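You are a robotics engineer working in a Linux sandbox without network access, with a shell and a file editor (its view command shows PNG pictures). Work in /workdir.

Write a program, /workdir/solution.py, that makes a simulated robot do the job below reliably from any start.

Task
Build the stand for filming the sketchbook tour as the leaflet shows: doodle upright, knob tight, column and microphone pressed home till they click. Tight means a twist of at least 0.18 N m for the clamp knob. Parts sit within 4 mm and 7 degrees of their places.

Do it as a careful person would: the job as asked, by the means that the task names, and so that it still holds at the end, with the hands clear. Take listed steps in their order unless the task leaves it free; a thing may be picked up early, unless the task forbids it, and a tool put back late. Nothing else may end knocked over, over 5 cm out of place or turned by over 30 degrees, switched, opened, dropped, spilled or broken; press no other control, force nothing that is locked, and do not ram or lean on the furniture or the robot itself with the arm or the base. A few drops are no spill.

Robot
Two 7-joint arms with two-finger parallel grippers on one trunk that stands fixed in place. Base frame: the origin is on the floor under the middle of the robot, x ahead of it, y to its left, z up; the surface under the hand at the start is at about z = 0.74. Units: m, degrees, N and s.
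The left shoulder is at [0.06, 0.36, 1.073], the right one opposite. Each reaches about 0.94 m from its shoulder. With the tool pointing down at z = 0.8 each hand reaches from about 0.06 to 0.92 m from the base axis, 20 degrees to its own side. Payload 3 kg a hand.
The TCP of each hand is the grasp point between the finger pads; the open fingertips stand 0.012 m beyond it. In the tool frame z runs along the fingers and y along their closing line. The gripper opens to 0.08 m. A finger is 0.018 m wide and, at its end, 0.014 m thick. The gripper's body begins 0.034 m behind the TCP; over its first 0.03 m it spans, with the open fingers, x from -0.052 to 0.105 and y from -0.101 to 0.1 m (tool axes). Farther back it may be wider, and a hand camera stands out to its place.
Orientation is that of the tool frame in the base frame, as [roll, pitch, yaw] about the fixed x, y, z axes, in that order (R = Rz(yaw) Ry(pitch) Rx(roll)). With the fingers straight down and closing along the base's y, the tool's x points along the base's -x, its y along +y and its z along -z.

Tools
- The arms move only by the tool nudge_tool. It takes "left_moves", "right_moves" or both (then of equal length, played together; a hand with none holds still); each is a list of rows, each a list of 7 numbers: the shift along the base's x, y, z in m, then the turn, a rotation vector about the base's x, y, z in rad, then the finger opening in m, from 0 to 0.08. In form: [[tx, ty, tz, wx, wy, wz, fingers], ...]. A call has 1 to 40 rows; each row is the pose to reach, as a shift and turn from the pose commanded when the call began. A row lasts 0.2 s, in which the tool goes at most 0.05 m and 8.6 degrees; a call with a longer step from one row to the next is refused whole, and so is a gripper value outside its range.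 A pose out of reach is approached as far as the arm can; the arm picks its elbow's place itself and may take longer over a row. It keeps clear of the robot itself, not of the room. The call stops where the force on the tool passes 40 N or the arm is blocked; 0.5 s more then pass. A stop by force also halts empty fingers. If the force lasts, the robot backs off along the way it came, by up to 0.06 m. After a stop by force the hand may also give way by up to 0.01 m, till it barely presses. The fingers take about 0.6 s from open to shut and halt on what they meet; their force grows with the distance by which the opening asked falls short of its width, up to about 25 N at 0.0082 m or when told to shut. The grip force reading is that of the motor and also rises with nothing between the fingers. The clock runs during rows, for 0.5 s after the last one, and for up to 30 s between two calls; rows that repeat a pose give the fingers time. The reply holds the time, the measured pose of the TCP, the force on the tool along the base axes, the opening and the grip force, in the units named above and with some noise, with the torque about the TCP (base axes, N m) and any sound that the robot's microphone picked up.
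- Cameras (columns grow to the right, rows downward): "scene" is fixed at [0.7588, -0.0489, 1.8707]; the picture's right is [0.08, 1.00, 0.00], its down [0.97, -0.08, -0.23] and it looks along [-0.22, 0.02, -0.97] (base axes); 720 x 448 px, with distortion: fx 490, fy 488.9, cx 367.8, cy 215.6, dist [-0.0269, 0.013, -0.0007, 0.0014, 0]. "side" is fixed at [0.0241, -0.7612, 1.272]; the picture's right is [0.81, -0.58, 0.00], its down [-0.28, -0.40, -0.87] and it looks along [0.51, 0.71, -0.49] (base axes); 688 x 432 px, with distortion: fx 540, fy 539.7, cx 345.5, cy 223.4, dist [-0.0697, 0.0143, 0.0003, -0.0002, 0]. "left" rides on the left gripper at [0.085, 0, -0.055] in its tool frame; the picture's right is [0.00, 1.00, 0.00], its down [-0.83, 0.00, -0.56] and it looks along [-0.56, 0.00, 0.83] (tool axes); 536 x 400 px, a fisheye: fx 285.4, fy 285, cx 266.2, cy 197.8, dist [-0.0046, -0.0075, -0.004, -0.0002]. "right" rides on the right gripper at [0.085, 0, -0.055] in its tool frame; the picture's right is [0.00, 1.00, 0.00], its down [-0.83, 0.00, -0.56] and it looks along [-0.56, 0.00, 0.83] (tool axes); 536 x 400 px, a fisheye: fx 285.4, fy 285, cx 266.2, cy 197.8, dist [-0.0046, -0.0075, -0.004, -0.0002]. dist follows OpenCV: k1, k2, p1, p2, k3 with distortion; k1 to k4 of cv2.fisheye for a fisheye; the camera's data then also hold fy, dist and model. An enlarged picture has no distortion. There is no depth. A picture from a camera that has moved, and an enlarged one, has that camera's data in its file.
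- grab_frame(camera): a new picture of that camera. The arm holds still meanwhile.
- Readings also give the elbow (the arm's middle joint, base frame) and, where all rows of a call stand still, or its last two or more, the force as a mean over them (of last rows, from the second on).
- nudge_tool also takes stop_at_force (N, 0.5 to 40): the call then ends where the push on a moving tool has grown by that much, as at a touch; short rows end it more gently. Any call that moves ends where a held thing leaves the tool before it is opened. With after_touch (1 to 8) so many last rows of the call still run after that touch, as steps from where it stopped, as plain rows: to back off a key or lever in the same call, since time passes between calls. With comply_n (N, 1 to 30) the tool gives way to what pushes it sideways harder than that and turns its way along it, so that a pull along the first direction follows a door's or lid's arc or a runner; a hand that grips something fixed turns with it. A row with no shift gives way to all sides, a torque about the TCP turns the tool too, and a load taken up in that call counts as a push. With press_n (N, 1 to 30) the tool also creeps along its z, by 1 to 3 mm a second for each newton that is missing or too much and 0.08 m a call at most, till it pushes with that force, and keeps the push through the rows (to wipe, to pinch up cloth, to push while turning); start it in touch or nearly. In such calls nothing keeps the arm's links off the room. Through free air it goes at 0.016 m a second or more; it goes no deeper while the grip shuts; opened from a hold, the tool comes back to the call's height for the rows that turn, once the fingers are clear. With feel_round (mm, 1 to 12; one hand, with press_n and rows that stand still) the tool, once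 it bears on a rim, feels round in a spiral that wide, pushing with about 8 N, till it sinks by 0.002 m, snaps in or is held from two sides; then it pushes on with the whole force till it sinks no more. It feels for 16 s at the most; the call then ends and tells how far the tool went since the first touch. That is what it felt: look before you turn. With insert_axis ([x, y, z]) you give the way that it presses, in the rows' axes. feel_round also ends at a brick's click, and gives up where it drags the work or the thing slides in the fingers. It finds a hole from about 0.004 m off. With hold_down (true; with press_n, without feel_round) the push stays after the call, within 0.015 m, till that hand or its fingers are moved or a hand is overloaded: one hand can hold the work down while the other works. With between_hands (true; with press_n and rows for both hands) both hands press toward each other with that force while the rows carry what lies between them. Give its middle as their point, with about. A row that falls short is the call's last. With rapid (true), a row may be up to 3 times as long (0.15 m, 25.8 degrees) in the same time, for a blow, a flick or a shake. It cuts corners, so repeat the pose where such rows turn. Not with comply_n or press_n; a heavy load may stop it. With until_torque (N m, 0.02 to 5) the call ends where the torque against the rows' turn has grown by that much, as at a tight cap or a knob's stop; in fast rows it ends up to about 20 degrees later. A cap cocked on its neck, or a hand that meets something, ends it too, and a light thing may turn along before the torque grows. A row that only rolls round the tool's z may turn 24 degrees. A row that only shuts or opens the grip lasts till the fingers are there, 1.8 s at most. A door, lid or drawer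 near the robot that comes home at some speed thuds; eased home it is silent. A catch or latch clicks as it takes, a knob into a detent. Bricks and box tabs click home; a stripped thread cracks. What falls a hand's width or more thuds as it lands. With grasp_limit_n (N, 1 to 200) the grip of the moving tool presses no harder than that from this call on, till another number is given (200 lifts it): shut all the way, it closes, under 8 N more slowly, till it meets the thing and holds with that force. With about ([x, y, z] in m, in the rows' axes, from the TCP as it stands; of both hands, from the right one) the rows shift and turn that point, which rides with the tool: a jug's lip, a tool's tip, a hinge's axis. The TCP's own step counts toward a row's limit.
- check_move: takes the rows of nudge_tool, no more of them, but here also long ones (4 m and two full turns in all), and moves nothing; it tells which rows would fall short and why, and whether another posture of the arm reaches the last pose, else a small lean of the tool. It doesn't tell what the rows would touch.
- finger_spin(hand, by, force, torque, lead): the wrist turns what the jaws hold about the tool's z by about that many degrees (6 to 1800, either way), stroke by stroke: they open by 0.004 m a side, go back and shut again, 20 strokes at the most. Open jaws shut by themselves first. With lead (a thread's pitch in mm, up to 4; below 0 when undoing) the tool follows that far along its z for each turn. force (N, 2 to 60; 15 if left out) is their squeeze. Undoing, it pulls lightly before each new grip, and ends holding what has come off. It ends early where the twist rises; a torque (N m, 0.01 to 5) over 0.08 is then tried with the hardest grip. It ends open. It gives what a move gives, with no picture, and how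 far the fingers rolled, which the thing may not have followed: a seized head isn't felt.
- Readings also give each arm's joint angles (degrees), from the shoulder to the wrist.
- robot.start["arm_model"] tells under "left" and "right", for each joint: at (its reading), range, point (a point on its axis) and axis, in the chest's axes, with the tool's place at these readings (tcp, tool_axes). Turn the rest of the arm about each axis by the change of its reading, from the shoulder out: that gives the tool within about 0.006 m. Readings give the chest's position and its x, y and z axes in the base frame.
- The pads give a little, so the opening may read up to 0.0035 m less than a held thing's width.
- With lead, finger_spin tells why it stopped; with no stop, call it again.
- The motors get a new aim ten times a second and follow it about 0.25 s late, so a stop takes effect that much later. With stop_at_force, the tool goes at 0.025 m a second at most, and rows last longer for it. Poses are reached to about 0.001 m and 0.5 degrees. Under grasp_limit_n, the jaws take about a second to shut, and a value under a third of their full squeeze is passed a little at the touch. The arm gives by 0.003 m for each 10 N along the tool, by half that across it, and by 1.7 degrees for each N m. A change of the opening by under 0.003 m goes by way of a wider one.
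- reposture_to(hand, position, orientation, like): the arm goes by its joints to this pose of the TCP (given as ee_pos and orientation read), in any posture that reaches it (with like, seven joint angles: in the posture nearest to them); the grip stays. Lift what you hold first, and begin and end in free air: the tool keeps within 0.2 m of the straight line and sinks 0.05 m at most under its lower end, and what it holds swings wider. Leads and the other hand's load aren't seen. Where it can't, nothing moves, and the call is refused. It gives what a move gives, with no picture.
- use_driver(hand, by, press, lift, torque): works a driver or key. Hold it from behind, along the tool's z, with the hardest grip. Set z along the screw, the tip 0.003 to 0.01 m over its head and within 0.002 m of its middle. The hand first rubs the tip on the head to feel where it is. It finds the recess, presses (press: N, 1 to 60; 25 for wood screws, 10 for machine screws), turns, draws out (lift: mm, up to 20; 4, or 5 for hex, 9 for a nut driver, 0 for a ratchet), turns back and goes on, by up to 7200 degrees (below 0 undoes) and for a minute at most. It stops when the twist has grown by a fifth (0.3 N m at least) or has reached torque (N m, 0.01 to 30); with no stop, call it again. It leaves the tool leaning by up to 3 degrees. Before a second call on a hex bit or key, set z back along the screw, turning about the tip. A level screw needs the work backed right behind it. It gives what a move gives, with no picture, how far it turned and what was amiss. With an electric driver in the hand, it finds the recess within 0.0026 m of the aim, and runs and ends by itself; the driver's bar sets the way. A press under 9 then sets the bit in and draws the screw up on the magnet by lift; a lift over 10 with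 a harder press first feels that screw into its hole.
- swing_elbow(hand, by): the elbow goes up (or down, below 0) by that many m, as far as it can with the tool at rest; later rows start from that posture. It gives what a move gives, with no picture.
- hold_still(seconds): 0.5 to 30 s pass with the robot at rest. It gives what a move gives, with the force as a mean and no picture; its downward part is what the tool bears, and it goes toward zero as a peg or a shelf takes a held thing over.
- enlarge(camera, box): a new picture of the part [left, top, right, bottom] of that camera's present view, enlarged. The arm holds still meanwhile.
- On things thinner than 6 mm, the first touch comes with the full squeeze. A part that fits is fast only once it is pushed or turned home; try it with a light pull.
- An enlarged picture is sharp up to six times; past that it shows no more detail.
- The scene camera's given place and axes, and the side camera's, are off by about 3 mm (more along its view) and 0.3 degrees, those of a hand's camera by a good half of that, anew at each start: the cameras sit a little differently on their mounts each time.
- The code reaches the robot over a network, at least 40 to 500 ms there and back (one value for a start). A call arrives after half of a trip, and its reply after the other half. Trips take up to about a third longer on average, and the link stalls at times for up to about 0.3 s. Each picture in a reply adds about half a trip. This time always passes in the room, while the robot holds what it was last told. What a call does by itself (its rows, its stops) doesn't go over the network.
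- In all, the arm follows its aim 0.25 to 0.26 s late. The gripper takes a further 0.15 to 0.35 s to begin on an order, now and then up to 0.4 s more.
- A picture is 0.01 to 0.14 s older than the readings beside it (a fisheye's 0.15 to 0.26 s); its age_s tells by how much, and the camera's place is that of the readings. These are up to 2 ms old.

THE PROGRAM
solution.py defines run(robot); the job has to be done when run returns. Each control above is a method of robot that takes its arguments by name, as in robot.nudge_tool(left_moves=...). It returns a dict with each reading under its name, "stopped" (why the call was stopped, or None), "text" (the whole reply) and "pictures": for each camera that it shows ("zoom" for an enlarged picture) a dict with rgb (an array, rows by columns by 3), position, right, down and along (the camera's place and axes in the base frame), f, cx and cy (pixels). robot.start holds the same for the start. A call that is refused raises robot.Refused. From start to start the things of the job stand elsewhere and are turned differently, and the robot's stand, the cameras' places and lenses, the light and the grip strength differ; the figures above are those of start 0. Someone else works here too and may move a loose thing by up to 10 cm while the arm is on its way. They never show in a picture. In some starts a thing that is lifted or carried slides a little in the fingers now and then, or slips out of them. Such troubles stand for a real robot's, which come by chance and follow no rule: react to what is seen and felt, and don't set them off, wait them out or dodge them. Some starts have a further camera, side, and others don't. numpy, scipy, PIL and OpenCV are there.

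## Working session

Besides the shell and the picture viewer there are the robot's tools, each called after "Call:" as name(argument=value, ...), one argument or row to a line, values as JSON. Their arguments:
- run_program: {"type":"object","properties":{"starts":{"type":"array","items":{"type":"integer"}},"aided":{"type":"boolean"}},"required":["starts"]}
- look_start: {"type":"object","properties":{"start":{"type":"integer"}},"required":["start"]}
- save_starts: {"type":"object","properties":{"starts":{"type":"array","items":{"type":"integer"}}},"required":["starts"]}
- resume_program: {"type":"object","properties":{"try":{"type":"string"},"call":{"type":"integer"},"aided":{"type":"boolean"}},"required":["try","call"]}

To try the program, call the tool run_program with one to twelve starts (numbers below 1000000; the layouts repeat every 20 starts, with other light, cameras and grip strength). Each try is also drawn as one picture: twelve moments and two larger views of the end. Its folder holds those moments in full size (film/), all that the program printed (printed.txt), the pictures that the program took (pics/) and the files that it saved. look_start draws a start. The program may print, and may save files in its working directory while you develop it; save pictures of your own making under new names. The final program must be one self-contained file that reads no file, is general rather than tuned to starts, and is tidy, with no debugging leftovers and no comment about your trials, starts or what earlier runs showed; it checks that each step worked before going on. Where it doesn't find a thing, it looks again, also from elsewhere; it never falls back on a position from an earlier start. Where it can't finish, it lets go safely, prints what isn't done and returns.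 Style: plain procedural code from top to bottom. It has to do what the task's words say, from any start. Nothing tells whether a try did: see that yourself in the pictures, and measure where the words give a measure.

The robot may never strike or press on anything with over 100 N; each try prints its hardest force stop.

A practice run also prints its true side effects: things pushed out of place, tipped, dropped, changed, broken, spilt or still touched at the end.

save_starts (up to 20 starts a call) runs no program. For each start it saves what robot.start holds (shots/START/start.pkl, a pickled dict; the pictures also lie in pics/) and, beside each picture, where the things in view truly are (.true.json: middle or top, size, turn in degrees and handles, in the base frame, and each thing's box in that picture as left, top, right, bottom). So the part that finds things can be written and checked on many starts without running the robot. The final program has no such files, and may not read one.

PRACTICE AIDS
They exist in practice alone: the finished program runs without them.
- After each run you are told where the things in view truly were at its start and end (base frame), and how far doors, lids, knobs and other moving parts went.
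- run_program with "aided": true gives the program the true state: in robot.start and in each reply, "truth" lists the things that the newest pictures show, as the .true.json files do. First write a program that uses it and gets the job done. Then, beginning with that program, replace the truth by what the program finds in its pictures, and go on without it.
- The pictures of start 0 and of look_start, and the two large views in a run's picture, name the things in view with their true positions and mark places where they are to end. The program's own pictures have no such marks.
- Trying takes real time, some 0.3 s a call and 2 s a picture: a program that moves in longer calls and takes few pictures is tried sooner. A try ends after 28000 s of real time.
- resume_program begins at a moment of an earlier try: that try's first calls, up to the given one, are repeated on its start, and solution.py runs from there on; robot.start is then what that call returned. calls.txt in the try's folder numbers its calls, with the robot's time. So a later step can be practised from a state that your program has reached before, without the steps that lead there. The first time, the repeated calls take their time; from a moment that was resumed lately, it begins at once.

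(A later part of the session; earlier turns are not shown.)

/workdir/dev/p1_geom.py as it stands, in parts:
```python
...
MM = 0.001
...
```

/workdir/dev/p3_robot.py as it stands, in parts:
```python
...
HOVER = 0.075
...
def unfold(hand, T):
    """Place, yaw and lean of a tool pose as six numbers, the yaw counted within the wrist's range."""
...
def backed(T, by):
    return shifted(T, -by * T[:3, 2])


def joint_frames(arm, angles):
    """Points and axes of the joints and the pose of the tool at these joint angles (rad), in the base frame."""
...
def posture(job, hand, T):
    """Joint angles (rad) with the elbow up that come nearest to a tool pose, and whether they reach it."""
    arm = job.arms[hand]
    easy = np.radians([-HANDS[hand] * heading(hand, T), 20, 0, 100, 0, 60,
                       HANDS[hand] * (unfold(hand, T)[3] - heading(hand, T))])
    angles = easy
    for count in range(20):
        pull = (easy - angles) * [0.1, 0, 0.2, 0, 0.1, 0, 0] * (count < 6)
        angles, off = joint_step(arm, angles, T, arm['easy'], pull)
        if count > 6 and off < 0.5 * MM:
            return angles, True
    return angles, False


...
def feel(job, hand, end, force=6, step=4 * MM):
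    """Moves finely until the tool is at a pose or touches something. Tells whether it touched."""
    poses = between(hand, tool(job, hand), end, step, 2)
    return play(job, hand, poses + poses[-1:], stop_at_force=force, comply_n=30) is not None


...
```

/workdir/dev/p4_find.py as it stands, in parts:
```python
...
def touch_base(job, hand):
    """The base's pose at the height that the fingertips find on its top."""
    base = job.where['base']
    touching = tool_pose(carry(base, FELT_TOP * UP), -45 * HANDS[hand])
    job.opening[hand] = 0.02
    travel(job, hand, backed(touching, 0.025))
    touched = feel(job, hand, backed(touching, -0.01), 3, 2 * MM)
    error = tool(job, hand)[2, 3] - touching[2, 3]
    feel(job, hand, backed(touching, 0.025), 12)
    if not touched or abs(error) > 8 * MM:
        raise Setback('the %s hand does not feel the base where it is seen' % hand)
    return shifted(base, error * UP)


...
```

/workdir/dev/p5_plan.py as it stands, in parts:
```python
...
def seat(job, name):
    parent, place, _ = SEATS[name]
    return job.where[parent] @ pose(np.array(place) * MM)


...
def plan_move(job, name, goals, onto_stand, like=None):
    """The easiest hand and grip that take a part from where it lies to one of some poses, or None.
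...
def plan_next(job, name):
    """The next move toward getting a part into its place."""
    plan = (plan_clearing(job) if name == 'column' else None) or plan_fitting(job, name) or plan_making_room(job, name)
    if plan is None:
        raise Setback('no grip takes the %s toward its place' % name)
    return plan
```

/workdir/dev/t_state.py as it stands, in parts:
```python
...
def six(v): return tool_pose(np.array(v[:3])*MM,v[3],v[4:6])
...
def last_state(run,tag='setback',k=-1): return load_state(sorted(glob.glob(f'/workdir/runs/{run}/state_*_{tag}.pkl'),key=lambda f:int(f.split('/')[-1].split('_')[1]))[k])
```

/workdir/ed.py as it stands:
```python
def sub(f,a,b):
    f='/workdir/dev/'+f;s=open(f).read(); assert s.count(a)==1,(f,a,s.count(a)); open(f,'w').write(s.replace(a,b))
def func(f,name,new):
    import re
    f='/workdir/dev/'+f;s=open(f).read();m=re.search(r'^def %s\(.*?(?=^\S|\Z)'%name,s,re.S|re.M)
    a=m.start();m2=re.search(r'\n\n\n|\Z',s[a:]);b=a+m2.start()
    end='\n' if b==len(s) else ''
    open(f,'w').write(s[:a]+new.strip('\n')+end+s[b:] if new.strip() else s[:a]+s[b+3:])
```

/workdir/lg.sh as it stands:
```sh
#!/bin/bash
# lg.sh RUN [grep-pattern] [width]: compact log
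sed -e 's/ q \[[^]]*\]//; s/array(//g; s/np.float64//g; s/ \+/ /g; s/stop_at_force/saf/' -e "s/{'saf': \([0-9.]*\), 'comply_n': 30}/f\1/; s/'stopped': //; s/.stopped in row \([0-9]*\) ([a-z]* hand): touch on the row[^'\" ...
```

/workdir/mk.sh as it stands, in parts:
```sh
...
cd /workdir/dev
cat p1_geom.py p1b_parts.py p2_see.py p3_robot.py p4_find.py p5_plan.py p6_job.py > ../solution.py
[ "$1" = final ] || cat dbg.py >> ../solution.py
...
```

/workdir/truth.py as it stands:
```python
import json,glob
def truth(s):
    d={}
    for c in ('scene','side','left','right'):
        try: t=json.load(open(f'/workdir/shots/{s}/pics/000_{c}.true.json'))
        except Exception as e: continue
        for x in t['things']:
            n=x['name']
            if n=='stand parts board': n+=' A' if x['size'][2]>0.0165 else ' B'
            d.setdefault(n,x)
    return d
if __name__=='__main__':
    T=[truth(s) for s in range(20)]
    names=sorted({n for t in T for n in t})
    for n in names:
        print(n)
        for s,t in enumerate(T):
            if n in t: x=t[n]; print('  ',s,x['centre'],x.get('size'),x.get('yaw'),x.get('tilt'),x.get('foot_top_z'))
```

Call:
run_program(
  starts=[59,61,63,62,64,65,67,68],
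  aided=true,
)

```text
start 59: the program ran to its end; ended at 827 s after 477 calls; force stops 0; side effects: none; picture: runs/025_start59/film.png
truly, at the start (base frame, m): long spacer middle [0.347, -0.092, 0.77], turned 99.0 degrees; ring light middle [0.451, 0.212, 0.757], turned 164.0 degrees; short spacer middle [0.344, -0.159, 0.758], turned 39.0 degrees; camera arm middle [0.656, -0.429, 0.755], turned 94.0 degrees; small camera middle [0.497, 0.062, 0.764], turned 47.0 degrees; battery pack middle [0.63, 0.169, 0.753], turned 112.0 degrees; book rest middle [0.508, -0.374, 0.756], turned -58.0 degrees; open doodle book middle [0.369, -0.466, 0.758], turned -96.0 degrees; square column middle [0.568, 0.173, 0.763], turned -144.0 degrees; clamp knob middle [0.288, -0.485, 0.749], turned -165.0 degrees; microphone middle [0.418, -0.363, 0.767], turned 111.0 degrees; filming stand base middle [0.51, -0.1, 0.762], turned -90.0 degrees; stand parts board middle [0.458, 0.168, 0.749], turned -91.0 degrees; filming stand leaflet middle [0.755, -0.112, 0.873], turned -86.0 degrees; stand parts board middle [0.476, -0.406, 0.747], turned -96.0 degrees
truly, at the end (base frame, m): long spacer middle [0.58, -0.1, 0.818], turned 90.0 degrees; ring light middle [0.512, -0.1, 0.857], turned -90.0 degrees; short spacer middle [0.58, -0.1, 0.888], turned 90.0 degrees; camera arm middle [0.524, -0.1, 0.913], turned -90.0 degrees; small camera middle [0.497, 0.062, 0.764], turned 47.0 degrees; battery pack middle [0.565, -0.161, 0.766], turned 90.0 degrees; book rest middle [0.48, -0.099, 0.766], turned -90.0 degrees; open doodle book middle [0.48, -0.099, 0.776], turned -90.0 degrees; square column middle [0.58, -0.1, 0.847], turned -90.0 degrees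; clamp knob middle [0.288, -0.485, 0.749], turned -165.0 degrees; microphone middle [0.418, -0.363, 0.767], turned 111.0 degrees; stand parts board middle [0.476, -0.406, 0.747], turned -96.0 degrees; yellow t-shirt middle [0.661, -0.678, 0.777], its own corners (two of the hem, then the upper outer ends) [[0.58, -0.634, 0.742], [0.748, -0.609, 0.752], [0.726, -0.664, 0.741], [0.626, -0.679, 0.741]], the middle of its top edge [0.748, -0.739, 0.746], 19% lying open
Setback: the fingers met something on their way to the battery
Setback: the fingers met something on their way to the battery
Setback: the book is not where it was
Setback: there is no clear way for the right arm
Setback: there is no room to look at the knob
Setback: there is no room to look at the knob
Setback: there is no room to look at the knob
CAPPED

start 61: the program ran to its end; ended at 786 s after 360 calls; force stops 0; side effects: none; picture: runs/025_start61/film.png
truly, at the start (base frame, m): long spacer middle [0.675, -0.445, 0.77], turned -154.0 degrees; ring light middle [0.473, 0.23, 0.757], turned -94.0 degrees; short spacer middle [0.667, -0.53, 0.758], turned 96.0 degrees; camera arm middle [0.676, -0.294, 0.751], turned 5.0 degrees; small camera middle [0.372, -0.179, 0.758], turned 120.0 degrees; battery pack middle [0.368, -0.063, 0.75], turned 46.0 degrees; book rest middle [0.478, -0.365, 0.756], turned -90.0 degrees; open doodle book middle [0.383, -0.475, 0.758], turned -90.0 degrees; square column middle [0.616, 0.17, 0.763], turned -110.0 degrees; clamp knob middle [0.527, -0.5, 0.755], turned 132.0 degrees; microphone middle [0.439, -0.227, 0.761], turned 22.0 degrees; filming stand leaflet middle [0.843, -0.074, 0.873], turned -89.0 degrees; filming stand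 base middle [0.56, -0.1, 0.762], turned -90.0 degrees; stand parts board middle [0.483, -0.405, 0.747], turned -90.0 degrees; stand parts board middle [0.505, 0.17, 0.749], turned -94.0 degrees
truly, at the end (base frame, m): long spacer middle [0.63, -0.1, 0.818], turned -180.0 degrees; ring light middle [0.561, -0.099, 0.859], turned -90.0 degrees; short spacer middle [0.63, -0.099, 0.888], turned -90.0 degrees; camera arm middle [0.575, -0.1, 0.916], turned -90.0 degrees; small camera middle [0.531, -0.099, 0.917], turned 90.0 degrees; battery pack middle [0.616, -0.161, 0.766], turned -90.0 degrees; book rest middle [0.53, -0.099, 0.766], turned -90.0 degrees; open doodle book middle [0.53, -0.099, 0.776], turned -90.0 degrees; square column middle [0.63, -0.1, 0.847], turned -90.0 degrees; clamp knob middle [0.63, -0.1, 0.936], turned 136.0 degrees; microphone middle [0.582, -0.1, 0.936], turned -9.0 degrees
The stand is built.

start 63: the program ran to its end; ended at 1048 s after 459 calls; force stops 0; side effects: none; picture: runs/025_start63/film.png
truly, at the start (base frame, m): long spacer middle [0.813, 0.063, 0.77], turned -15.0 degrees; ring light middle [0.574, 0.383, 0.757], turned -90.0 degrees; short spacer middle [0.512, -0.005, 0.758], turned -123.0 degrees; camera arm middle [0.744, -0.279, 0.757], turned -28.0 degrees; small camera middle [0.499, 0.163, 0.758], turned 152.0 degrees; battery pack middle [0.551, 0.279, 0.761], turned -38.0 degrees; book rest middle [0.613, -0.192, 0.756], turned -93.0 degrees; open doodle book middle [0.513, -0.298, 0.758], turned -93.0 degrees; square column middle [0.72, 0.332, 0.763], turned -98.0 degrees; clamp knob middle [0.806, -0.153, 0.749], turned 28.0 degrees; microphone middle [0.702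, -0.081, 0.761], turned 75.0 degrees; stand parts board middle [0.61, 0.325, 0.749], turned -90.0 degrees; stand parts board middle [0.616, -0.232, 0.747], turned -93.0 degrees; filming stand base middle [0.66, 0.05, 0.762], turned -90.0 degrees; filming stand leaflet middle [0.948, 0.094, 0.873], turned -89.0 degrees
truly, at the end (base frame, m): long spacer middle [0.73, 0.05, 0.818], turned 0.0 degrees; ring light middle [0.661, 0.05, 0.859], turned -90.0 degrees; short spacer middle [0.73, 0.05, 0.888], turned -90.0 degrees; camera arm middle [0.675, 0.05, 0.916], turned -90.0 degrees; small camera middle [0.631, 0.05, 0.917], turned -90.0 degrees; battery pack middle [0.716, -0.012, 0.766], turned 90.0 degrees; book rest middle [0.63, 0.051, 0.766], turned -90.0 degrees; open doodle book middle [0.63, 0.051, 0.776], turned -90.0 degrees; square column middle [0.73, 0.05, 0.847], turned -90.0 degrees; clamp knob middle [0.73, 0.05, 0.936], turned 18.0 degrees; microphone middle [0.682, 0.05, 0.936], turned 88.0 degrees
Setback: the camera slipped out of the fingers
The stand is built.

start 62: the program ran to its end; ended at 1215 s after 492 calls; force stops 0; side effects: none; picture: runs/025_start62/film.png
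truly, at the start (base frame, m): long spacer middle [0.505, -0.011, 0.77], turned 115.0 degrees; ring light middle [0.59, 0.377, 0.757], turned -87.0 degrees; short spacer middle [0.783, -0.101, 0.758], turned 87.0 degrees; camera arm middle [0.724, -0.315, 0.757], turned 108.0 degrees; small camera middle [0.609, 0.273, 0.765], turned -179.0 degrees; battery pack middle [0.499, 0.125, 0.75], turned -32.0 degrees; book rest middle [0.585, -0.179, 0.756], turned 111.0 degrees; open doodle book middle [0.51, -0.296, 0.758], turned -90.0 degrees; square column middle [0.739, 0.333, 0.763], turned -102.0 degrees; clamp knob middle [0.478, -0.404, 0.749], turned -28.0 degrees; microphone middle [0.809, -0.219, 0.761], turned 151.0 degrees; stand parts board middle [0.629, 0.321, 0.749], turned -87.0 degrees; stand parts board middle [0.61, -0.225, 0.747], turned -90.0 degrees; filming stand base middle [0.66, 0.05, 0.762], turned -90.0 degrees
truly, at the end (base frame, m): long spacer middle [0.73, 0.05, 0.818], turned 90.0 degrees; ring light middle [0.661, 0.05, 0.859], turned -90.0 degrees; short spacer middle [0.73, 0.05, 0.888], turned 180.0 degrees; camera arm middle [0.674, 0.05, 0.916], turned -90.0 degrees; small camera middle [0.631, 0.05, 0.917], turned -90.0 degrees; battery pack middle [0.716, -0.012, 0.766], turned 90.0 degrees; book rest middle [0.63, 0.051, 0.766], turned 90.0 degrees; open doodle book middle [0.63, 0.051, 0.776], turned -90.0 degrees; square column middle [0.73, 0.05, 0.847], turned -90.0 degrees; clamp knob middle [0.73, 0.05, 0.936], turned 8.0 degrees; microphone middle [0.682, 0.05, 0.936], turned 172.0 degrees
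Setback: the short spacer slipped out of the fingers
Setback: the fingers met something on their way to the arm
The stand is built.

start 64: the program ran to its end; ended at 1133 s after 531 calls; force stops 0; side effects: none; picture: runs/025_start64/film.png
truly, at the start (base frame, m): long spacer middle [0.416, -0.263, 0.776], turned 30.0 degrees; ring light middle [0.48, 0.315, 0.757], turned -93.0 degrees; short spacer middle [0.558, -0.381, 0.763], turned -167.0 degrees; camera arm middle [0.527, -0.266, 0.757], turned 14.0 degrees; small camera middle [0.725, 0.281, 0.758], turned 68.0 degrees; battery pack middle [0.371, 0.015, 0.75], turned -124.0 degrees; book rest middle [0.439, -0.475, 0.75], turned -21.0 degrees; open doodle book middle [0.41, -0.345, 0.758], turned -90.0 degrees; square column middle [0.624, 0.257, 0.763], turned -109.0 degrees; clamp knob middle [0.338, -0.152, 0.749], turned 79.0 degrees; microphone middle [0.632, -0.247, 0.767], turned 28.0 degrees; stand parts board middle [0.51, -0.275, 0.747], turned -90.0 degrees; stand parts board middle [0.514, 0.256, 0.749], turned -93.0 degrees; filming stand base middle [0.56, 0.0, 0.762], turned -90.0 degrees; filming stand leaflet middle [0.824, -0.05, 0.873], turned -88.0 degrees
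truly, at the end (base frame, m): long spacer middle [0.63, 0.001, 0.818], turned 90.0 degrees; ring light middle [0.561, 0.001, 0.859], turned -91.0 degrees; short spacer middle [0.63, 0.0, 0.888], turned -90.0 degrees; camera arm middle [0.575, 0.0, 0.916], turned -91.0 degrees; small camera middle [0.531, 0.001, 0.917], turned 90.0 degrees; battery pack middle [0.615, -0.061, 0.766], turned 90.0 degrees; book rest middle [0.531, 0.001, 0.766], turned 90.0 degrees; open doodle book middle [0.53, 0.002, 0.776], turned -90.0 degrees; square column middle [0.63, 0.0, 0.847], turned -90.0 degrees; clamp knob middle [0.63, 0.0, 0.936], turned 63.0 degrees; microphone middle [0.583, 0.0, 0.936], turned 53.0 degrees
Setback: the rest slipped out of the fingers
Setback: the short spacer is not where it was
Setback: no grip takes the rest toward its place
Setback: the ring light slipped out of the fingers
Setback: the arm is not where it was
The stand is built.

start 65: the program ran to its end; ended at 897 s after 357 calls; force stops 0; side effects: none; picture: runs/025_start65/film.png
truly, at the start (base frame, m): long spacer middle [0.736, -0.08, 0.77], turned -26.0 degrees; ring light middle [0.541, 0.392, 0.757], turned -91.0 degrees; short spacer middle [0.577, -0.392, 0.758], turned 88.0 degrees; camera arm middle [0.703, -0.334, 0.756], turned 63.0 degrees; small camera middle [0.432, 0.138, 0.758], turned 34.0 degrees; battery pack middle [0.425, 0.026, 0.75], turned -96.0 degrees; book rest middle [0.552, -0.225, 0.756], turned 86.0 degrees; open doodle book middle [0.448, -0.274, 0.758], turned -102.0 degrees; square column middle [0.687, 0.339, 0.763], turned -107.0 degrees; clamp knob middle [0.396, -0.124, 0.749], turned -36.0 degrees; microphone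 middle [0.581, -0.088, 0.761], turned 134.0 degrees; filming stand base middle [0.61, 0.05, 0.762], turned -90.0 degrees; filming stand leaflet middle [0.881, 0.041, 0.873], turned -93.0 degrees; stand parts board middle [0.56, -0.225, 0.747], turned -102.0 degrees; stand parts board middle [0.577, 0.333, 0.749], turned -91.0 degrees; yellow t-shirt middle [0.761, -0.528, 0.777], its own corners (two of the hem, then the upper outer ends) [[0.68, -0.484, 0.742], [0.848, -0.459, 0.752], [0.826, -0.514, 0.741], [0.726, -0.529, 0.741]], the middle of its top edge [0.848, -0.589, 0.746], 19% lying open
truly, at the end (base frame, m): long spacer middle [0.68, 0.051, 0.818], turned -90.0 degrees; ring light middle [0.611, 0.05, 0.859], turned -90.0 degrees; short spacer middle [0.68, 0.051, 0.887], turned -180.0 degrees; camera arm middle [0.625, 0.05, 0.916], turned -90.0 degrees; small camera middle [0.581, 0.05, 0.917], turned 90.0 degrees; battery pack middle [0.666, -0.011, 0.766], turned -90.0 degrees; book rest middle [0.58, 0.051, 0.766], turned 90.0 degrees; open doodle book middle [0.581, 0.05, 0.776], turned -90.0 degrees; square column middle [0.68, 0.051, 0.847], turned -90.0 degrees; clamp knob middle [0.68, 0.051, 0.936], turned -110.0 degrees; microphone middle [0.633, 0.05, 0.936], turned 147.0 degrees
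The stand is built.

start 67: the program ran to its end; ended at 953 s after 440 calls; force stops 0; side effects: none; picture: runs/025_start67/film.png
truly, at the start (base frame, m): long spacer middle [0.456, -0.171, 0.77], turned 65.0 degrees; ring light middle [0.571, 0.202, 0.757], turned 13.0 degrees; short spacer middle [0.465, -0.095, 0.758], turned -126.0 degrees; camera arm middle [0.715, -0.298, 0.757], turned -175.0 degrees; small camera middle [0.492, -0.039, 0.758], turned 5.0 degrees; battery pack middle [0.462, 0.061, 0.757], turned 144.0 degrees; book rest middle [0.559, -0.593, 0.75], turned 176.0 degrees; open doodle book middle [0.514, -0.418, 0.758], turned -91.0 degrees; square column middle [0.72, 0.182, 0.763], turned -90.0 degrees; clamp knob middle [0.426, -0.402, 0.749], turned 36.0 degrees; microphone middle [0.683, -0.529, 0.761], turned 116.0 degrees; stand parts board middle [0.61, 0.175, 0.749], turned -90.0 degrees; stand parts board middle [0.615, -0.349, 0.747], turned -91.0 degrees; filming stand base middle [0.66, -0.1, 0.762], turned -90.0 degrees
truly, at the end (base frame, m): long spacer middle [0.73, -0.099, 0.818], turned 90.0 degrees; ring light middle [0.661, -0.099, 0.859], turned -90.0 degrees; short spacer middle [0.73, -0.1, 0.888], turned -90.0 degrees; camera arm middle [0.675, -0.1, 0.916], turned -90.0 degrees; small camera middle [0.631, -0.099, 0.917], turned -90.0 degrees; battery pack middle [0.716, -0.162, 0.766], turned 90.0 degrees; book rest middle [0.63, -0.099, 0.766], turned -90.0 degrees; open doodle book middle [0.63, -0.099, 0.776], turned -90.0 degrees; square column middle [0.73, -0.1, 0.847], turned -90.0 degrees; clamp knob middle [0.73, -0.1, 0.936], turned 23.0 degrees; microphone middle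 [0.683, -0.1, 0.936], turned -177.0 degrees
Setback: the battery slipped out of the fingers
Setback: the battery slipped out of the fingers
The stand is built.

start 68: the program ran to its end; ended at 1007 s after 469 calls; force stops 2, the hardest at 40 N; side effects: none; picture: runs/025_start68/film.png
truly, at the start (base frame, m): long spacer middle [0.339, -0.386, 0.77], turned -171.0 degrees; ring light middle [0.429, 0.361, 0.757], turned -64.0 degrees; short spacer middle [0.454, -0.39, 0.758], turned 131.0 degrees; camera arm middle [0.551, -0.205, 0.757], turned -17.0 degrees; small camera middle [0.341, -0.043, 0.758], turned 158.0 degrees; battery pack middle [0.352, 0.042, 0.75], turned 164.0 degrees; book rest middle [0.383, -0.174, 0.756], turned 69.0 degrees; open doodle book middle [0.36, -0.295, 0.758], turned -90.0 degrees; square column middle [0.55, 0.308, 0.763], turned -110.0 degrees; clamp knob middle [0.741, -0.22, 0.749], turned -30.0 degrees; microphone middle [0.583, -0.341, 0.767], turned -95.0 degrees; filming stand leaflet middle [0.732, 0.04, 0.873], turned -89.0 degrees; filming stand base middle [0.51, 0.05, 0.762], turned -90.0 degrees; stand parts board middle [0.46, -0.225, 0.747], turned -90.0 degrees; yellow t-shirt middle [0.661, -0.528, 0.777], its own corners (two of the hem, then the upper outer ends) [[0.58, -0.484, 0.742], [0.748, -0.459, 0.752], [0.726, -0.514, 0.741], [0.626, -0.529, 0.741]], the middle of its top edge [0.748, -0.589, 0.746], 19% lying open; stand parts board middle [0.44, 0.301, 0.749], turned -90.0 degrees
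truly, at the end (base frame, m): long spacer middle [0.58, 0.05, 0.818], turned -90.0 degrees; ring light middle [0.511, 0.05, 0.859], turned -90.0 degrees; short spacer middle [0.58, 0.05, 0.887], turned -180.0 degrees; camera arm middle [0.525, 0.05, 0.916], turned -90.0 degrees; small camera middle [0.481, 0.05, 0.917], turned -90.0 degrees; battery pack middle [0.566, -0.012, 0.766], turned -90.0 degrees; book rest middle [0.48, 0.05, 0.766], turned 90.0 degrees; open doodle book middle [0.481, 0.051, 0.776], turned -90.0 degrees; square column middle [0.58, 0.05, 0.847], turned -90.0 degrees; clamp knob middle [0.58, 0.05, 0.936], turned 130.0 degrees; microphone middle [0.532, 0.05, 0.936], turned -59.0 degrees
Setback: the rest slipped out of the fingers
Setback: the short spacer is no longer between the fingers
The stand is built.
```

```bash
cd /workdir; ./lg.sh 025_start59 . 230 | sed -n '/===== knob/,$p' | grep -v '^sight\|^fit' | cut -c1-230 | awk '/check:/{c++; if (c>3) next} !/check:/{c=0} {print}' | head -50
```

```text
===== knob at call 371 cpu 197
plan knob ('right', 'stand', 'cost 4.1', 'tcp', [-0. , -0. , 17.5]), 'pick', [47., -5., -5.]), 'place', [80., 0., 0.]), 'fall', (0.0))
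 #373 t669.2 r 27 [338.3 -533.8 877.1 46.7 -4.5 -4.4] F [-0.8, -0.7, 0.4] o 0.08 
plan knob ('right', 'stand', 'cost 4.9', 'tcp', [-0. , -0. , 20.3]), 'pick', [44., -5., -5.]), 'place', [80., 0., 0.]), 'fall', (0.0))
 check: right hand would fall short: row 4, 5 (row 4: joint 4 at its end (1 is at the shoulder); short by 0.014 m and 0.0 degrees; another posture of the arm reaches the last pose)
 check: right hand would fall short: row 3, 4, 5, 6, 7 (row 3: joint 4 at its end (1 is at the shoulder); short by 0.016 m and 0.0 degrees; another posture of the arm reaches the last pose)
 check: right hand would fall short: row 6, 7, 8, 9, 10, 11, 12 (row 6: joint 2, 4 at its end (1 is at the shoulder); short by 0.009 m and 0.0 degrees; another posture of the arm reaches the last pose)
 #388 t695.5 r 20 {'saf': 10} [449.7 -247.8 1119.2 44.8 -0.1 -0.1] F [0.5, 0.2, 0.3] o 0.0447 
 #389 t698.2 repos r 0 {'position': [0.45, -0.25, 1.12], 'orientation': [-180.0, 0.0, -135.0], 'like': [15.725211300264398, -27.058270780041656, -0.01780298281282533, 138.70458206026387, -0.008809523872473902, 68.35378803140995, -
 check: right hand would fall short: row 9, 10, 11 (row 9: joint 2, 4 at its end (1 is at the shoulder); short by 0.026 m and 1.0 degrees; another posture of the arm reaches the last pose)
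 check: right hand would fall short: row 12, 13, 14, 15 (row 12: the arm would meet the robot's body; short by 0.038 m and 0.0 degrees; another posture of the arm reaches the last pose)
 check: right hand would fall short: row 15, 16, 17, 18 (row 15: the arm would meet the robot's body; short by 0.036 m and 0.0 degrees; another posture of the arm reaches the last pose)
SETBACK there is no clear way for the right arm
 #403 t711.9 r 13 [269.3 -620.5 1099.9 -30. 0. 0.1] F [-0.5, -0.5, -0.1] o 0.0447 
 #405 t715.2 r 13 [398.6 -299.1 1330.1 0.1 -0.2 -0.] F [0.4, -0.3, 0.4] o 0.0447 
 #416 t749.5 r 16 [305.2 -468.6 831.8 49.9 -18.9 15.9] F [0.1, -0.5, -0.3] o 0.0796 
 #419 t754.4 r 20 [292.2 -494.7 836.4 -49.9 9.5 7.8] F [0.1, 0.7, -0.5] o 0.0796 
plan knob ('right', 'stand', 'cost 4.9', 'tcp', [-0. , -0. , 20.3]), 'pick', [46., -5., -5.]), 'place', [80., 0., 0.]), 'fall', (0.0))
SETBACK there is no room to look at the knob
 #422 t761.1 r 10 [269.2 -621.4 1101.1 -30.2 0. -0.1] F [0.2, -0.6, 0.5] o 0.0796 
 #424 t764.4 r 13 [400.8 -299. 1329. 0.1 -0.1 0.2] F [-1.1, 0.2, 0.5] o 0.0796 
 #435 t772.5 r 16 [303.9 -469.2 832. 50. -19.1 15.9] F [-0.4, 0.0, 0.0] o 0.0796 
 #438 t777.4 r 20 [291.7 -495.3 836.3 -50. 9.3 7.6] F [0.4, -0.8, -0.2] o 0.0796 
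plan knob ('right', 'stand', 'cost 5.4', 'tcp', [-0. , -0. , 20.3]), 'pick', [-94., -0., -7.]), 'place', [60., 0., 0.]), 'fall', (0.0))
SETBACK there is no room to look at the knob
 #441 t784.8 r 10 [269.4 -620.1 1101.2 -30.2 0.2 0.1] F [0.7, 0.5, -0.1] o 0.0796 
 #443 t788.2 r 13 [401. -298.4 1329. 0.4 -0.3 -0.] F [0.1, 0.2, 0.1] o 0.0796 
 #454 t796.0 r 16 [302.6 -469.8 830.9 49.8 -19.1 16.1] F [-0.2, -0.4, -0.5] o 0.0796 
 #457 t801.0 r 20 [292.7 -495.4 837.5 -49.9 9.5 7.6] F [0.8, 0.5, -0.5] o 0.0796 
plan knob ('right', 'stand', 'cost 7.7', 'tcp', [-0. , -0. , 20.3]), 'pick', [-154., -6., -3.]), 'place', [80., 0., 0.]), 'fall', (0.0))
SETBACK there is no room to look at the knob
 #460 t808.8 r 10 [271.1 -620.5 1101. -30.1 -0.3 -0.2] F [-0.1, -0.6, 0.4] o 0.0796 
 #462 t812.1 r 13 [399.1 -299.8 1330. 0.2 0.2 0.1] F [-0.3, 0.7, 0.7] o 0.0796 
 #473 t821.5 r 16 [302.2 -469.2 831.9 49.8 -19.1 16.] F [0.5, -0.4, 0.2] o 0.0796 
 #476 t826.5 r 20 [293. -494.9 835. -49.8 9.2 7.7] F [-0.3, 0.1, -0.2] o 0.0796 
plan knob ('right', 'stand', 'cost 7.9', 'tcp', [-0. , -0. , 20.3]), 'pick', [46., -5., -5.]), 'place', [40., 0., 0.]), 'fall', (0.0))
SETBACK there is no room to look at the knob
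CAPPED
cpu 278
```

```bash
cd /workdir; ./lg.sh 025_start68 . 260 | grep -B6 -A2 'passed its limit' | cut -c1-250; grep -l 'hardest press' runs/025_*/log.txt
```

```text
sight leaflet scene [('0.69', [0.716, 0.049, 0.873], 1.0), ('0.69', [0.716, 0.049, 0.873], 1.0)]
 #17 t22.6 l 18 [537.9 73.1 910.3 30.4 -15.2 25.6] F [0.0, -0.7, -0.6] o 0.08 
 #20 t25.6 l 10 [503.7 43.2 911.5 64.9 -11. 5.2] F [0.5, -0.1, -0.8] o 0.08 
 #23 t29.1 l 13 [450.1 58.8 900.5 0.1 0. -5.] F [-0.4, 0.0, 1.2] o 0.08 
 #26 t32.5 l 12 [497.7 80.7 911.9 -60.1 8.9 5.] F [-0.5, -0.6, 0.0] o 0.08 
 #29 t35.6 l 6 [507.5 47.5 794.7 -45. -0.1 0.] F [-1.0, -0.1, -0.5] o 0.0195 
 #30 t39.2 l 19 f3 [508.8 48.9 768.2 -45. -0.1 0.] F [-0.8, -0.1, 1.7] o 0.0195 {'stopped in row 16 (left hand): the force on the tool passed its limit at 40 N (the readings are from after the stop); the commanded pose is now the measured one', 'stop
 #31 t41.4 l 8 f12 [509.4 50. 794.8 -45. -0.1 0.] F [-0.5, 0.4, -1.3] o 0.0195 {'stops so far': '1, the hardest at 40 N'}
 #33 t47.0 l 20 [270.4 620.7 1098.4 29.8 -0.1 0.3] F [0.4, 0.7, 0.1] o 0.0195 {'stops so far': '1, the hardest at 40 N'}
 #35 t52.0 r 21 [533. 33.8 911.4 -30. 15.1 25.9] F [0.8, 0.0, 0.3] o 0.08 {'stops so far': '1, the hardest at 40 N'}
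 #38 t54.9 r 10 [502.3 68.1 911.9 -65. 10.8 4.9] F [-0.8, -0.1, 0.5] o 0.08 {'stops so far': '1, the hardest at 40 N'}
 #41 t58.5 r 13 [446.6 49.1 900.1 0. -0. -5.1] F [-0.2, -0.2, -0.4] o 0.08 {'stops so far': '1, the hardest at 40 N'}
 #44 t61.9 r 12 [498.5 29.5 912.4 60.1 -8.6 4.8] F [-0.3, -1.3, -1.4] o 0.08 {'stops so far': '1, the hardest at 40 N'}
 #47 t66.2 r 12 [510.2 51.9 794.1 44.8 0. 0.1] F [0.0, -0.2, -1.6] o 0.0201 {'stops so far': '1, the hardest at 40 N'}
 #48 t69.7 r 19 f3 [509.4 51.1 768.3 44.8 -0.1 0.2] F [-1.2, 0.4, 0.4] o 0.0201 {'stopped in row 15 (right hand): the force on the tool passed its limit at 40 N (the readings are from after the stop); the commanded pose is now the measured one', 'sto
 #49 t72.0 r 8 f12 [510.7 51.2 794.3 44.8 0. 0.1] F [0.1, 0.0, 0.2] o 0.0201 {'stops so far': '2, the hardest at 40 N'}
sight leaflet scene [('0.63', [0.712, 0.041, 0.873], 1.0), ('0.60', [0.716, 0.041, 0.873], 1.0)]
```

```bash
cd /workdir; sed -n '/===== knob/,$p' runs/025_start59/log.txt | grep -E '#37[0-9]|#41[0-9]|fit' | cut -c1-200 | head; cat > /tmp/t.py <<'E'
exec(open('/workdir/dev/t_state.py').read())
job=last_state('025_start59','knob')
print(np.degrees(job.arms['right']['range']).T.round().tolist())
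p=plan_move(job,'knob',[seat(job,'knob')],True)
print(job.where['knob'][:3,3],p.cost)
for T in (p.pick,backed(p.pick,HOVER),six([338.3,-533.8,877.1,46.7,-4.5,-4.4]),six([305.2,-468.6,831.8,49.9,-18.9,15.9]),six([292.2,-494.7,836.4,-49.9,9.5,7.8])):
    q,ok=posture(job,'right',T);J=joint_frames(job.arms['right'],q)[0];print(unfold('right',T),ok,np.degrees(q).round(),np.linalg.norm(J[5]-J[1]).round(3),J[3])
job=last_state('025_start59','setback',3)
print(job.where['knob'][:3,3])
E
OMP_NUM_THREADS=1 python3 /tmp/t.py; for r in runs/*_start39 runs/*_start19; do echo $r; sed -n '/===== knob/,/===== micro/p' $r/log.txt | grep -E '^plan|#' | head -8 | cut -c1-170; done; python3 - <<'E'
import sys;sys.path.insert(0,'/workdir')
from truth import truth
import numpy as np
o=[]
for s in range(20):
    for n,t in truth(s).items():
        c=np.array(t['centre']);o.append((round(min(np.hypot(c[0]-.06,c[1]-.36),np.hypot(c[0]-.06,c[1]+.36)),3),s,n,c[:2].round(2).tolist()))
print(sorted(o)[:14])
E
```

```text
  #373 t669.2 nudge r 27  [ 338.3 -533.8  877.1   46.7   -4.5   -4.4] F [-0.8, -0.7, 0.4] o 0.08 q [ -73  -21   54  170   42   21 -106] 
fit recognise knob v [374] x4 score 0.60 moved [-1.15  1.65 -0.92] [ 0.01  0.   -2.19] err [-0.6  0.  -0.4] 0.4s
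fit recognise knob v [374] x4 score 0.60 moved [-1.19  1.61 -0.85] [ 0.01 -0.   -2.1 ] err [-0.6 -0.  -0.3] 0.5s
fit refresh_neighbours right board v [374] x1 score 0.51 moved [1.55 1.47 0.  ] [-0.    0.   -0.07] err  0.1s
fit take_stock knob v [None] x1 score 0.10 moved [ 0.13  0.11 -0.  ] [-0.04 -0.07 12.44] err [-0.5  0.1 -0.4] 0.0s
fit take_stock microphone v [None] x1 score 0.68 moved [-0.07 -3.17 -0.56] [-0.06 -0.61 -0.08] err [-0.3 -1.9 -1.9] 0.0s
fit take_stock camera v [None] x1 score 0.29 moved [1.78 1.16 0.77] [0.06 1.04 0.55] err [ 2.  -0.4 -0.3] 0.0s
  #416 t749.5 nudge r 16  [ 305.2 -468.6  831.8   49.9  -18.9   15.9] F [0.1, -0.5, -0.3] o 0.0796 q [-13  -7  -5 170 -44  35 -27] 
  #419 t754.4 nudge r 20  [ 292.2 -494.7  836.4  -49.9    9.5    7.8] F [0.1, 0.7, -0.5] o 0.0796 q [-17 -10 -16 172   2  29  15] 
fit recognise knob v [417, 420] x4 score 0.66 moved [ 2.51  5.13 -1.15] [0.01 0.03 1.17] err [ 0.6 -0.1 -1.2] 0.9s
[[-164.0, 164.0], [-99.0, 99.0], [-164.0, 164.0], [6.0, 174.0], [-164.0, 164.0], [-33.0, 179.0], [-209.0, 119.0]]
[ 0.29 -0.49  0.74] 4.087415124144992
[ 0.29 -0.49  0.76 46.64 -4.83 -4.77] True [ -54.   18.   10.  158. -132.    4.   41.] 0.303 [ 0.18 -0.49  1.35]
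[ 0.28 -0.48  0.83 46.64 -4.83 -4.77] True [  45.   14.  -88.  163. -125.  -16.   39.] 0.276 [ 0.17 -0.36  1.38]
[ 0.34 -0.53  0.88 46.7  -4.5  -4.4 ] True [ 32. -47. -81. 166. -76.  48. -28.] 0.258 [-0.09 -0.54  1.3 ]
[  0.31  -0.47   0.83  49.9  -18.9   15.9 ] True [ 60. -36. -85. 166. -73.  63.  -9.] 0.258 [ 0.04 -0.56  1.33]
[  0.29  -0.49   0.84 -49.9    9.5    7.8 ] True [-102.  -46.   88.  166.   67.   59.  -28.] 0.258 [ 0.19 -0.15  1.29]
[ 0.29 -0.48  0.74]
runs/017_start39
plan knob None 4.4s
plan knob ('right', 'ASIDE', 'cost 3.8', 'tcp', array([ 0.6,  3.2, 16.6]), 'pick', array([ 42., -20.,  23.]), 'place', array([ 80., -30.,   5.]), 'fall', np.float64(0.0))
plan knob ('right', 'stand', 'cost 0.3', 'tcp', array([ 0. ,  0. , 14.7]), 'pick', array([20.,  0., -0.]), 'place', array([60., -0.,  0.]), 'fall', np.float64(0.0)) 0.1s
  #292 t643.3 nudge r 28  [ 387.7 -505.4  850.1   41.5  -20.2   22.6] F [-0.6, -0.2, 0.4] o 0.0799 q [-28   4  13 151 -36  48 -27] 
plan knob ('right', 'ASIDE', 'cost 3.7', 'tcp', array([ 0.6,  3.2, 16.6]), 'pick', array([ 45., -21.,  21.]), 'place', array([ 80., -30.,   5.]), 'fall', np.float64(0.0))
  #295 t647.4 nudge r 5  [ 317.3 -457.9  824.6   45.3  -21.6   21.4] F [-0.5, -0.9, 0.7] o 0.0452 q [-26  -1  15 165 -39  41 -21] 
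plan knob ('right', 'ASIDE', 'cost 3.7', 'tcp', array([ 0.6,  3.2, 16.6]), 'pick', array([ 46., -21.,  21.]), 'place', array([ 80., -30.,   5.]), 'fall', np.float64(0.0))
  #297 t651.9 nudge r 3  [ 317.3 -458.   824.6   45.3  -21.6   21.4] F [0.1, 0.5, 0.2] o 0.0452 q [-26  -1  15 165 -39  41 -21] 
runs/*_start19
[(np.float64(0.26), 19, 'clamp knob', [0.29, -0.48]), (np.float64(0.28), 8, 'long spacer', [0.34, -0.39]), (np.float64(0.28), 14, 'long spacer', [0.34, -0.35]), (np.float64(0.284), 10, 'long spacer', [0.34, -0.31]), (np.float64(0.306), 10, 'ring light', [0.33, 0.22]), (np.float64(0.307), 8, 'open doodle book', [0.36, -0.3]), (np.float64(0.31), 14, 'small camera', [0.34, 0.24]), (np.float64(0.312), 10, 'open doodle book', [0.36, -0.44]), (np.float64(0.327), 19, 'open doodle book', [0.37, -0.47]), (np.float64(0.337), 10, 'short spacer', [0.39, -0.28]), (np.float64(0.343), 1, 'open doodle book', [0.38, -0.48]), (np.float64(0.347), 4, 'clamp knob', [0.34, -0.15]), (np.float64(0.348), 10, 'clamp knob', [0.35, -0.56]), (np.float64(0.348), 19, 'short spacer', [0.34, -0.16])]sed: can't read runs/*_start19/log.txt: No such file or directory
```

```bash
cd /workdir; PYTHONPATH=. python3 - <<'E'
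from ed import *
sub('p3_robot.py','''        if count > 6 and off < 0.5 * MM:
            return angles, True
''','''        if count > 6 and off < 0.5 * MM:
            return angles, abs(angles[2]) < np.radians(30)
''')
sub('p3_robot.py','''come nearest to a tool pose, and whether they reach it."""''','''come nearest to a tool pose, and whether they reach it with ease."""''')
sub('p4_find.py',"touched = feel(job, hand, backed(touching, -0.01), 3, 2 * MM)","touched = feel(job, hand, backed(touching, -0.01), 3, MM)")
E
cat dev/t_plan.py | head -40; cat > /tmp/t.py <<'E'
exec(open('/workdir/dev/t_state.py').read())
for k in (None,0,1,2,3):
    job=last_state('025_start59','knob') if k is None else last_state('025_start59','setback',-1-k)
    job.shunned=[]
    p=plan_next(job,'knob')
    print(p.hand,p.onto_stand,round(p.cost,1),unfold('right',p.pick),[np.degrees(posture(job,'right',T)[0]).round() for T in (p.pick,backed(p.pick,HOVER))])
E
OMP_NUM_THREADS=1 python3 /tmp/t.py
```

```text
exec(open('/workdir/dev/off.py').read())
for f in ('p3_robot','p4_find','p5_plan'): exec(open(f'/workdir/dev/{f}.py').read())
np.set_printoptions(suppress=True,precision=1,linewidth=200)
def mkjob(s):
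    st=pickle.load(open(f'/workdir/shots/{s}/start.pkl','rb'))
    job=SimpleNamespace(arms={h:read_arm(st,h) for h in HANDS},readings=st,table=0.74,fitted=['base'],held=None,clutter=np.zeros((0,3)),shunned=[],cleared=[])
    job.where={n:true_pose(s,n,MODELS) for n in MODELS if true_pose(s,n,MODELS) is not None}
    P=np.concatenate([carry(T,MODELS[n]['shell']) for n,T in job.where.items() if n!='leaflet'])[:,:2];job.table_top=ConvexHull(np.vstack([P,[[P[:,0].min(),-0.9],[0.9,-0.9]]])).equations
    if 'leaflet' in job.where: job.where['leaflet']=job.where['leaflet']@pose(MODELS['leaflet']['middle']*[1,1,0])
    else: job.where["leaflet"]=job.where["base"]@pose((0.28,0,0))
    return job
if __name__=='__main__':
  for s in map(int,sys.argv[1:]):
    job=mkjob(s);o=[]
    for n in PARTS:
        while n=='column':
            t=time.time();p=plan_clearing(job);o.append('CLEAR %s %.0fs'%(p and (p.name,round(p.cost,1)),time.time()-t))
            if not p: break
            job.where[p.name]=p.goal;job.cleared.append(p.name)
        for _ in range(3):
            t=time.time()
            try: p=plan_fitting(job,n) if n in job.where else None
            except Setback: p=None
            if not p or p.cost>3.5 or time.time()-t>3 or not p.onto_stand or p.fall or _: o.append('%s:'%n[:5]+('%s%s %.1f z%.0f,x%.0f ln%.0f f%.0f'%('' if p.onto_stand else 'ASIDE ',p.hand[0],p.cost,inverse(p.grip)[2,3]/MM,inverse(p.grip)[0,3]/MM,lean_of(p.pick),p.fall/MM) if p else 'NONE' if n in job.where else '?')+' %.0fs'%(time.time()-t))
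            if not p or p.onto_stand: break
            job.where[n]=p.goal
        job.where[n]=seat(job,n);job.fitted.append(n)
    print(s,' | '.join(o),flush=True)
right False 3.7 [  0.29  -0.48   0.76  46.71 -21.85  20.9 ] [array([-20.,  14.,  -1., 162., -63.,  31.,  -7.]), array([-15.,  -1.,   3., 165., -41.,  41., -21.])]
right False 4.5 [  0.29  -0.48   0.76  45.68 -21.45  20.98] [array([-20.,  14.,  -1., 163., -61.,  31.,  -6.]), array([-14.,  -1.,   3., 165., -40.,  41., -21.])]
right False 4.5 [  0.29  -0.48   0.76  45.9  -21.51  20.91] [array([-20.,  14.,  -1., 163., -62.,  31.,  -6.]), array([-14.,  -1.,   3., 165., -40.,  41., -21.])]
right False 4.5 [  0.29  -0.48   0.76  46.3  -21.66  20.78] [array([-20.,  14.,  -1., 163., -62.,  31.,  -6.]), array([-14.,  -1.,   3., 165., -40.,  41., -21.])]
right False 4.5 [  0.29  -0.48   0.76  46.18 -21.63  20.8 ] [array([-20.,  14.,  -1., 163., -62.,  31.,  -6.]), array([-14.,  -1.,   3., 165., -40.,  41., -21.])]
```

```bash
cd /workdir; ./lg.sh 025_start59 'SETB|=====|^plan|recognise|pick_up|^sight' 170 | sed -n '1,60p' | cut -c1-170
```

```text
sight base scene [('0.69', [0.519, -0.098, 0.762], 1.0), ('0.58', [0.52, -0.098, 0.762], 1.0)]
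sight leaflet scene [('0.35', [0.884, -0.05, 0.872], 1.0), ('0.30', [0.889, -0.051, 0.873], 1.0)]
sight leaflet scene [('0.30', [0.88, -0.051, 0.872], 1.0), ('0.24', [0.758, -0.107, 0.872], 1.0)]
sight left board scene [('0.49', [0.456, 0.167, 0.749], 1.0), ('0.32', [0.406, 0.168, 0.749], 1.0)]
sight right board scene [('0.61', [0.475, -0.41, 0.747], 1.0), ('0.28', [0.413, -0.404, 0.747], 1.0)]
sight battery scene [('0.51', [0.628, 0.168, 0.754], 1.0), ('0.49', [0.628, 0.171, 0.753], 1.0)]
sight book scene [('0.61', [0.37, -0.468, 0.753], 1.0), ('0.22', [0.377, -0.482, 0.754], 1.0)]
sight short spacer scene [('0.72', [0.341, -0.164, 0.76], 1.0), ('0.65', [0.34, -0.164, 0.76], 1.0)]
sight knob scene [('0.60', [0.285, -0.491, 0.752], 1.0), ('0.04', [0.281, -0.475, 0.752], 1.0)]
sight microphone scene [('0.73', [0.418, -0.365, 0.764], 1.0), ('0.27', [0.635, -0.669, 0.764], 1.0)]
sight camera scene [('0.73', [0.498, 0.067, 0.762], 1.0), ('0.71', [0.498, 0.067, 0.762], 1.0)]
sight rest scene [('0.60', [0.509, -0.376, 0.753], 1.0), ('0.19', [0.495, -0.383, 0.753], 1.0)]
sight ring light scene [('0.63', [0.451, 0.219, 0.755], 1.0), ('0.41', [0.471, 0.279, 0.755], 1.0)]
sight arm scene [('0.57', [0.657, -0.432, 0.755], 1.0), ('0.18', [0.742, -0.428, 0.754], 1.0)]
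sight column scene [('0.59', [0.571, 0.179, 0.759], -0.0), ('0.40', [0.57, 0.161, 0.76], 0.0)]
sight long spacer scene [('0.75', [0.343, -0.096, 0.773], 1.0), ('0.38', [0.341, -0.098, 0.773], 1.0)]
===== battery at call 54 cpu 96
plan battery ('right', 'stand', 'cost 1.6', 'tcp', [-0. , -0. , 21.5]), 'pick', [22., 1., 1.]), 'place', [0., 0., 0.]), 'fall', (0.0))
fit recognise battery v [57] x4 score 0.73 moved [-1.53 -2.75 0.1] [-0.05 0.12 -2.55] err [-1. 0.9 -2.7]
fit recognise battery v [57] x4 score 0.73 moved [-1.5 -2.81 0.19] [-0.06 0.12 -2.42] err [-1. 0.8 -2.6]
plan battery ('right', 'stand', 'cost 1.6', 'tcp', [-0. , -0. , 21.5]), 'pick', [19., -0., 0.]), 'place', [0., 0., 0.]), 'fall', (0.0))
fit recognise battery v [57, 60] x4 score 0.61 moved [0.1 -1.38 1.2] [-0.04 0.05 1.84] err [-0.9 -0.5 -1.5]
fit recognise battery v [57, 60] x4 score 0.76 moved [0.23 -1.12 2.09] [0.52 5.1 2.1] err [-0.8 -0.3 -0.6]
plan battery ('right', 'stand', 'cost 1.7', 'tcp', [-0. , 0. , 21.5]), 'pick', [22., 0., 5.]), 'place', [0., 0., 0.]), 'fall', (0.0))
SETBACK the fingers met something on their way to the battery
fit recognise battery v [84, 87] x4 score 0.63 moved [0.12 0.6 0.06] [-0.11 0.24 1.74] err [-0.7 0.3 -0.5]
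fit recognise battery v [84, 87] x4 score 0.85 moved [0.31 0.9 0.69] [-0.77 0.12 0.08] err [-0.5 0.6 0.1]
plan battery ('left', 'stand', 'cost 1.7', 'tcp', [-0. , -0. , 21.5]), 'pick', [22., -0., 5.]), 'place', [0., 0., 0.]), 'fall', (0.0))
fit recognise battery v [90] x4 score 0.74 moved [-0.24 2.06 -3.47] [-0.01 0.03 -1.88] err [-0.7 2.7 -3.4]
fit recognise battery v [90] x4 score 0.76 moved [-0.23 0.89 -1.1] [0.05 -0.04 0.25] err [-0.7 1.5 -1.]
plan battery ('left', 'stand', 'cost 1.6', 'tcp', [-0. , -0. , 21.5]), 'pick', [20., -0., 0.]), 'place', [0., 0., 0.]), 'fall', (0.0))
fit recognise battery v [90, 93] x4 score 0.61 moved [-1.01 -2.53 3.11] [0.02 0.13 1.53] err [-1.7 0.2 -0.3]
fit recognise battery v [90, 93] x4 score 0.81 moved [-0.23 -1.96 3.63] [1.05 5.89 2.12] err [-1. 0.7 0.2]
plan battery ('left', 'stand', 'cost 1.7', 'tcp', [-0. , -0. , 21.5]), 'pick', [22., 1., 6.]), 'place', [0., 0., 0.]), 'fall', (0.0))
SETBACK the fingers met something on their way to the battery
fit recognise battery v [115, 118] x4 score 0.63 moved [0.2 -0.43 -0.4] [-0.11 0.22 1.65] err [-0.8 0.3 -0.2]
fit recognise battery v [115, 118] x4 score 0.84 moved [0.44 -0.2 -0.04] [-1.82 -0.8 -0.05] err [-0.5 0.5 0.2]
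plan battery ('left', 'stand', 'cost 2.0', 'tcp', [-0. , -0. , 21.5]), 'pick', [-158., -1., 5.]), 'place', [-180., 0., 0.]), 'fall', (0.0))
fit recognise battery v [122] x4 score 0.62 moved [-0.58 0.39 0.9] [0.04 0.01 -1.16] err [-1.1 0.9 1.1]
fit recognise battery v [122] x4 score 0.75 moved [-2.23 0.95 -2.19] [0.04 -0.01 0.27] err [-2.8 1.5 -2.]
plan battery ('left', 'stand', 'cost 2.0', 'tcp', [0. , 0. , 21.5]), 'pick', [-158., -1., 5.]), 'place', [-180., 0., 0.]), 'fall', (0.0))
fit recognise battery v [122, 125] x4 score 0.64 moved [3.02 -0.81 4.46] [0. 0.16 -0.14] err [0.3 0.7 2.5]
fit recognise battery v [122, 125] x4 score 0.71 moved [1.89 -0.56 2.01] [6.25 2.5 -0.66] err [-0.9 0.9 0.]
plan battery ('left', 'stand', 'cost 2.1', 'tcp', [0. , 0. , 21.5]), 'pick', [-158., 5., 8.]), 'place', [-180., 0., 0.]), 'fall', (0.0))
fit pick_up battery v [130] x1 score 0.69 moved [0.22 -0.32 0.12] [-0.09 -0.01 -0.15] err [-0.6 0.6 0.1]
===== rest at call 142 cpu 107
plan rest ('right', 'stand', 'cost 0.4', 'tcp', [-0., -0., 14.]), 'pick', [122., 1., -0.]), 'place', [90., 0., 0.]), 'fall', (0.0))
fit recognise rest v [148] x4 score 0.54 moved [1.67 3.04 0.48] [-0.6 0.07 0.19] err [0.6 -1. 1.1]
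fit recognise rest v [148] x4 score 0.53 moved [1.78 3.33 0.07] [-0.74 0.05 0.18] err [0.8 -0.7 0.6]
plan rest ('right', 'stand', 'cost 0.4', 'tcp', [-0., -0., 14.]), 'pick', [123., -1., 0.]), 'place', [90., 0., 0.]), 'fall', (0.0))
fit recognise rest v [148, 151] x4 score 0.63 moved [-0.11 0.34 -0.96] [-0.3 0.11 -0.2] err [0.5 -0.6 0.1]
fit recognise rest v [148, 151] x4 score 0.62 moved [-0.05 0.29 -0.77] [-0.14 0.57 -0.12] err [0.6 -0.7 0.3]
plan rest ('right', 'stand', 'cost 0.4', 'tcp', [-0., -0., 14.]), 'pick', [122., -0., 0.]), 'place', [90., 0., 0.]), 'fall', (0.0))
fit pick_up rest v [155] x1 score 0.68 moved [-0.19 -0.09 -0.01] [0.46 -0.03 -0.18] err [0.3 -0.7 0.1]
===== book at call 168 cpu 111
plan book ('right', 'stand', 'cost 1.9', 'tcp', [-0. , 0.7, 6.5]), 'pick', [-95., 8., 0.]), 'place', [90., -7., -0.]), 'fall', (0.0))
fit recognise book v [172] x4 score 0.42 moved [-5.96 -0.49 -11.7] [0.28 0.04 -0.32] err [-7.2 -5. -11.5]
fit recognise book v [172] x4 score 0.36 moved [-7.21 -2.26 -14.48] [0.49 0.08 -0.76] err [-8.4 -6.7 -14.3]
plan book None
fit recognise book v [175, 178] x4 score 0.20 moved [0.32 5.21 2.37] [-0.19 -0.08 0.09] err [-6.8 0.2 -9.1]
```

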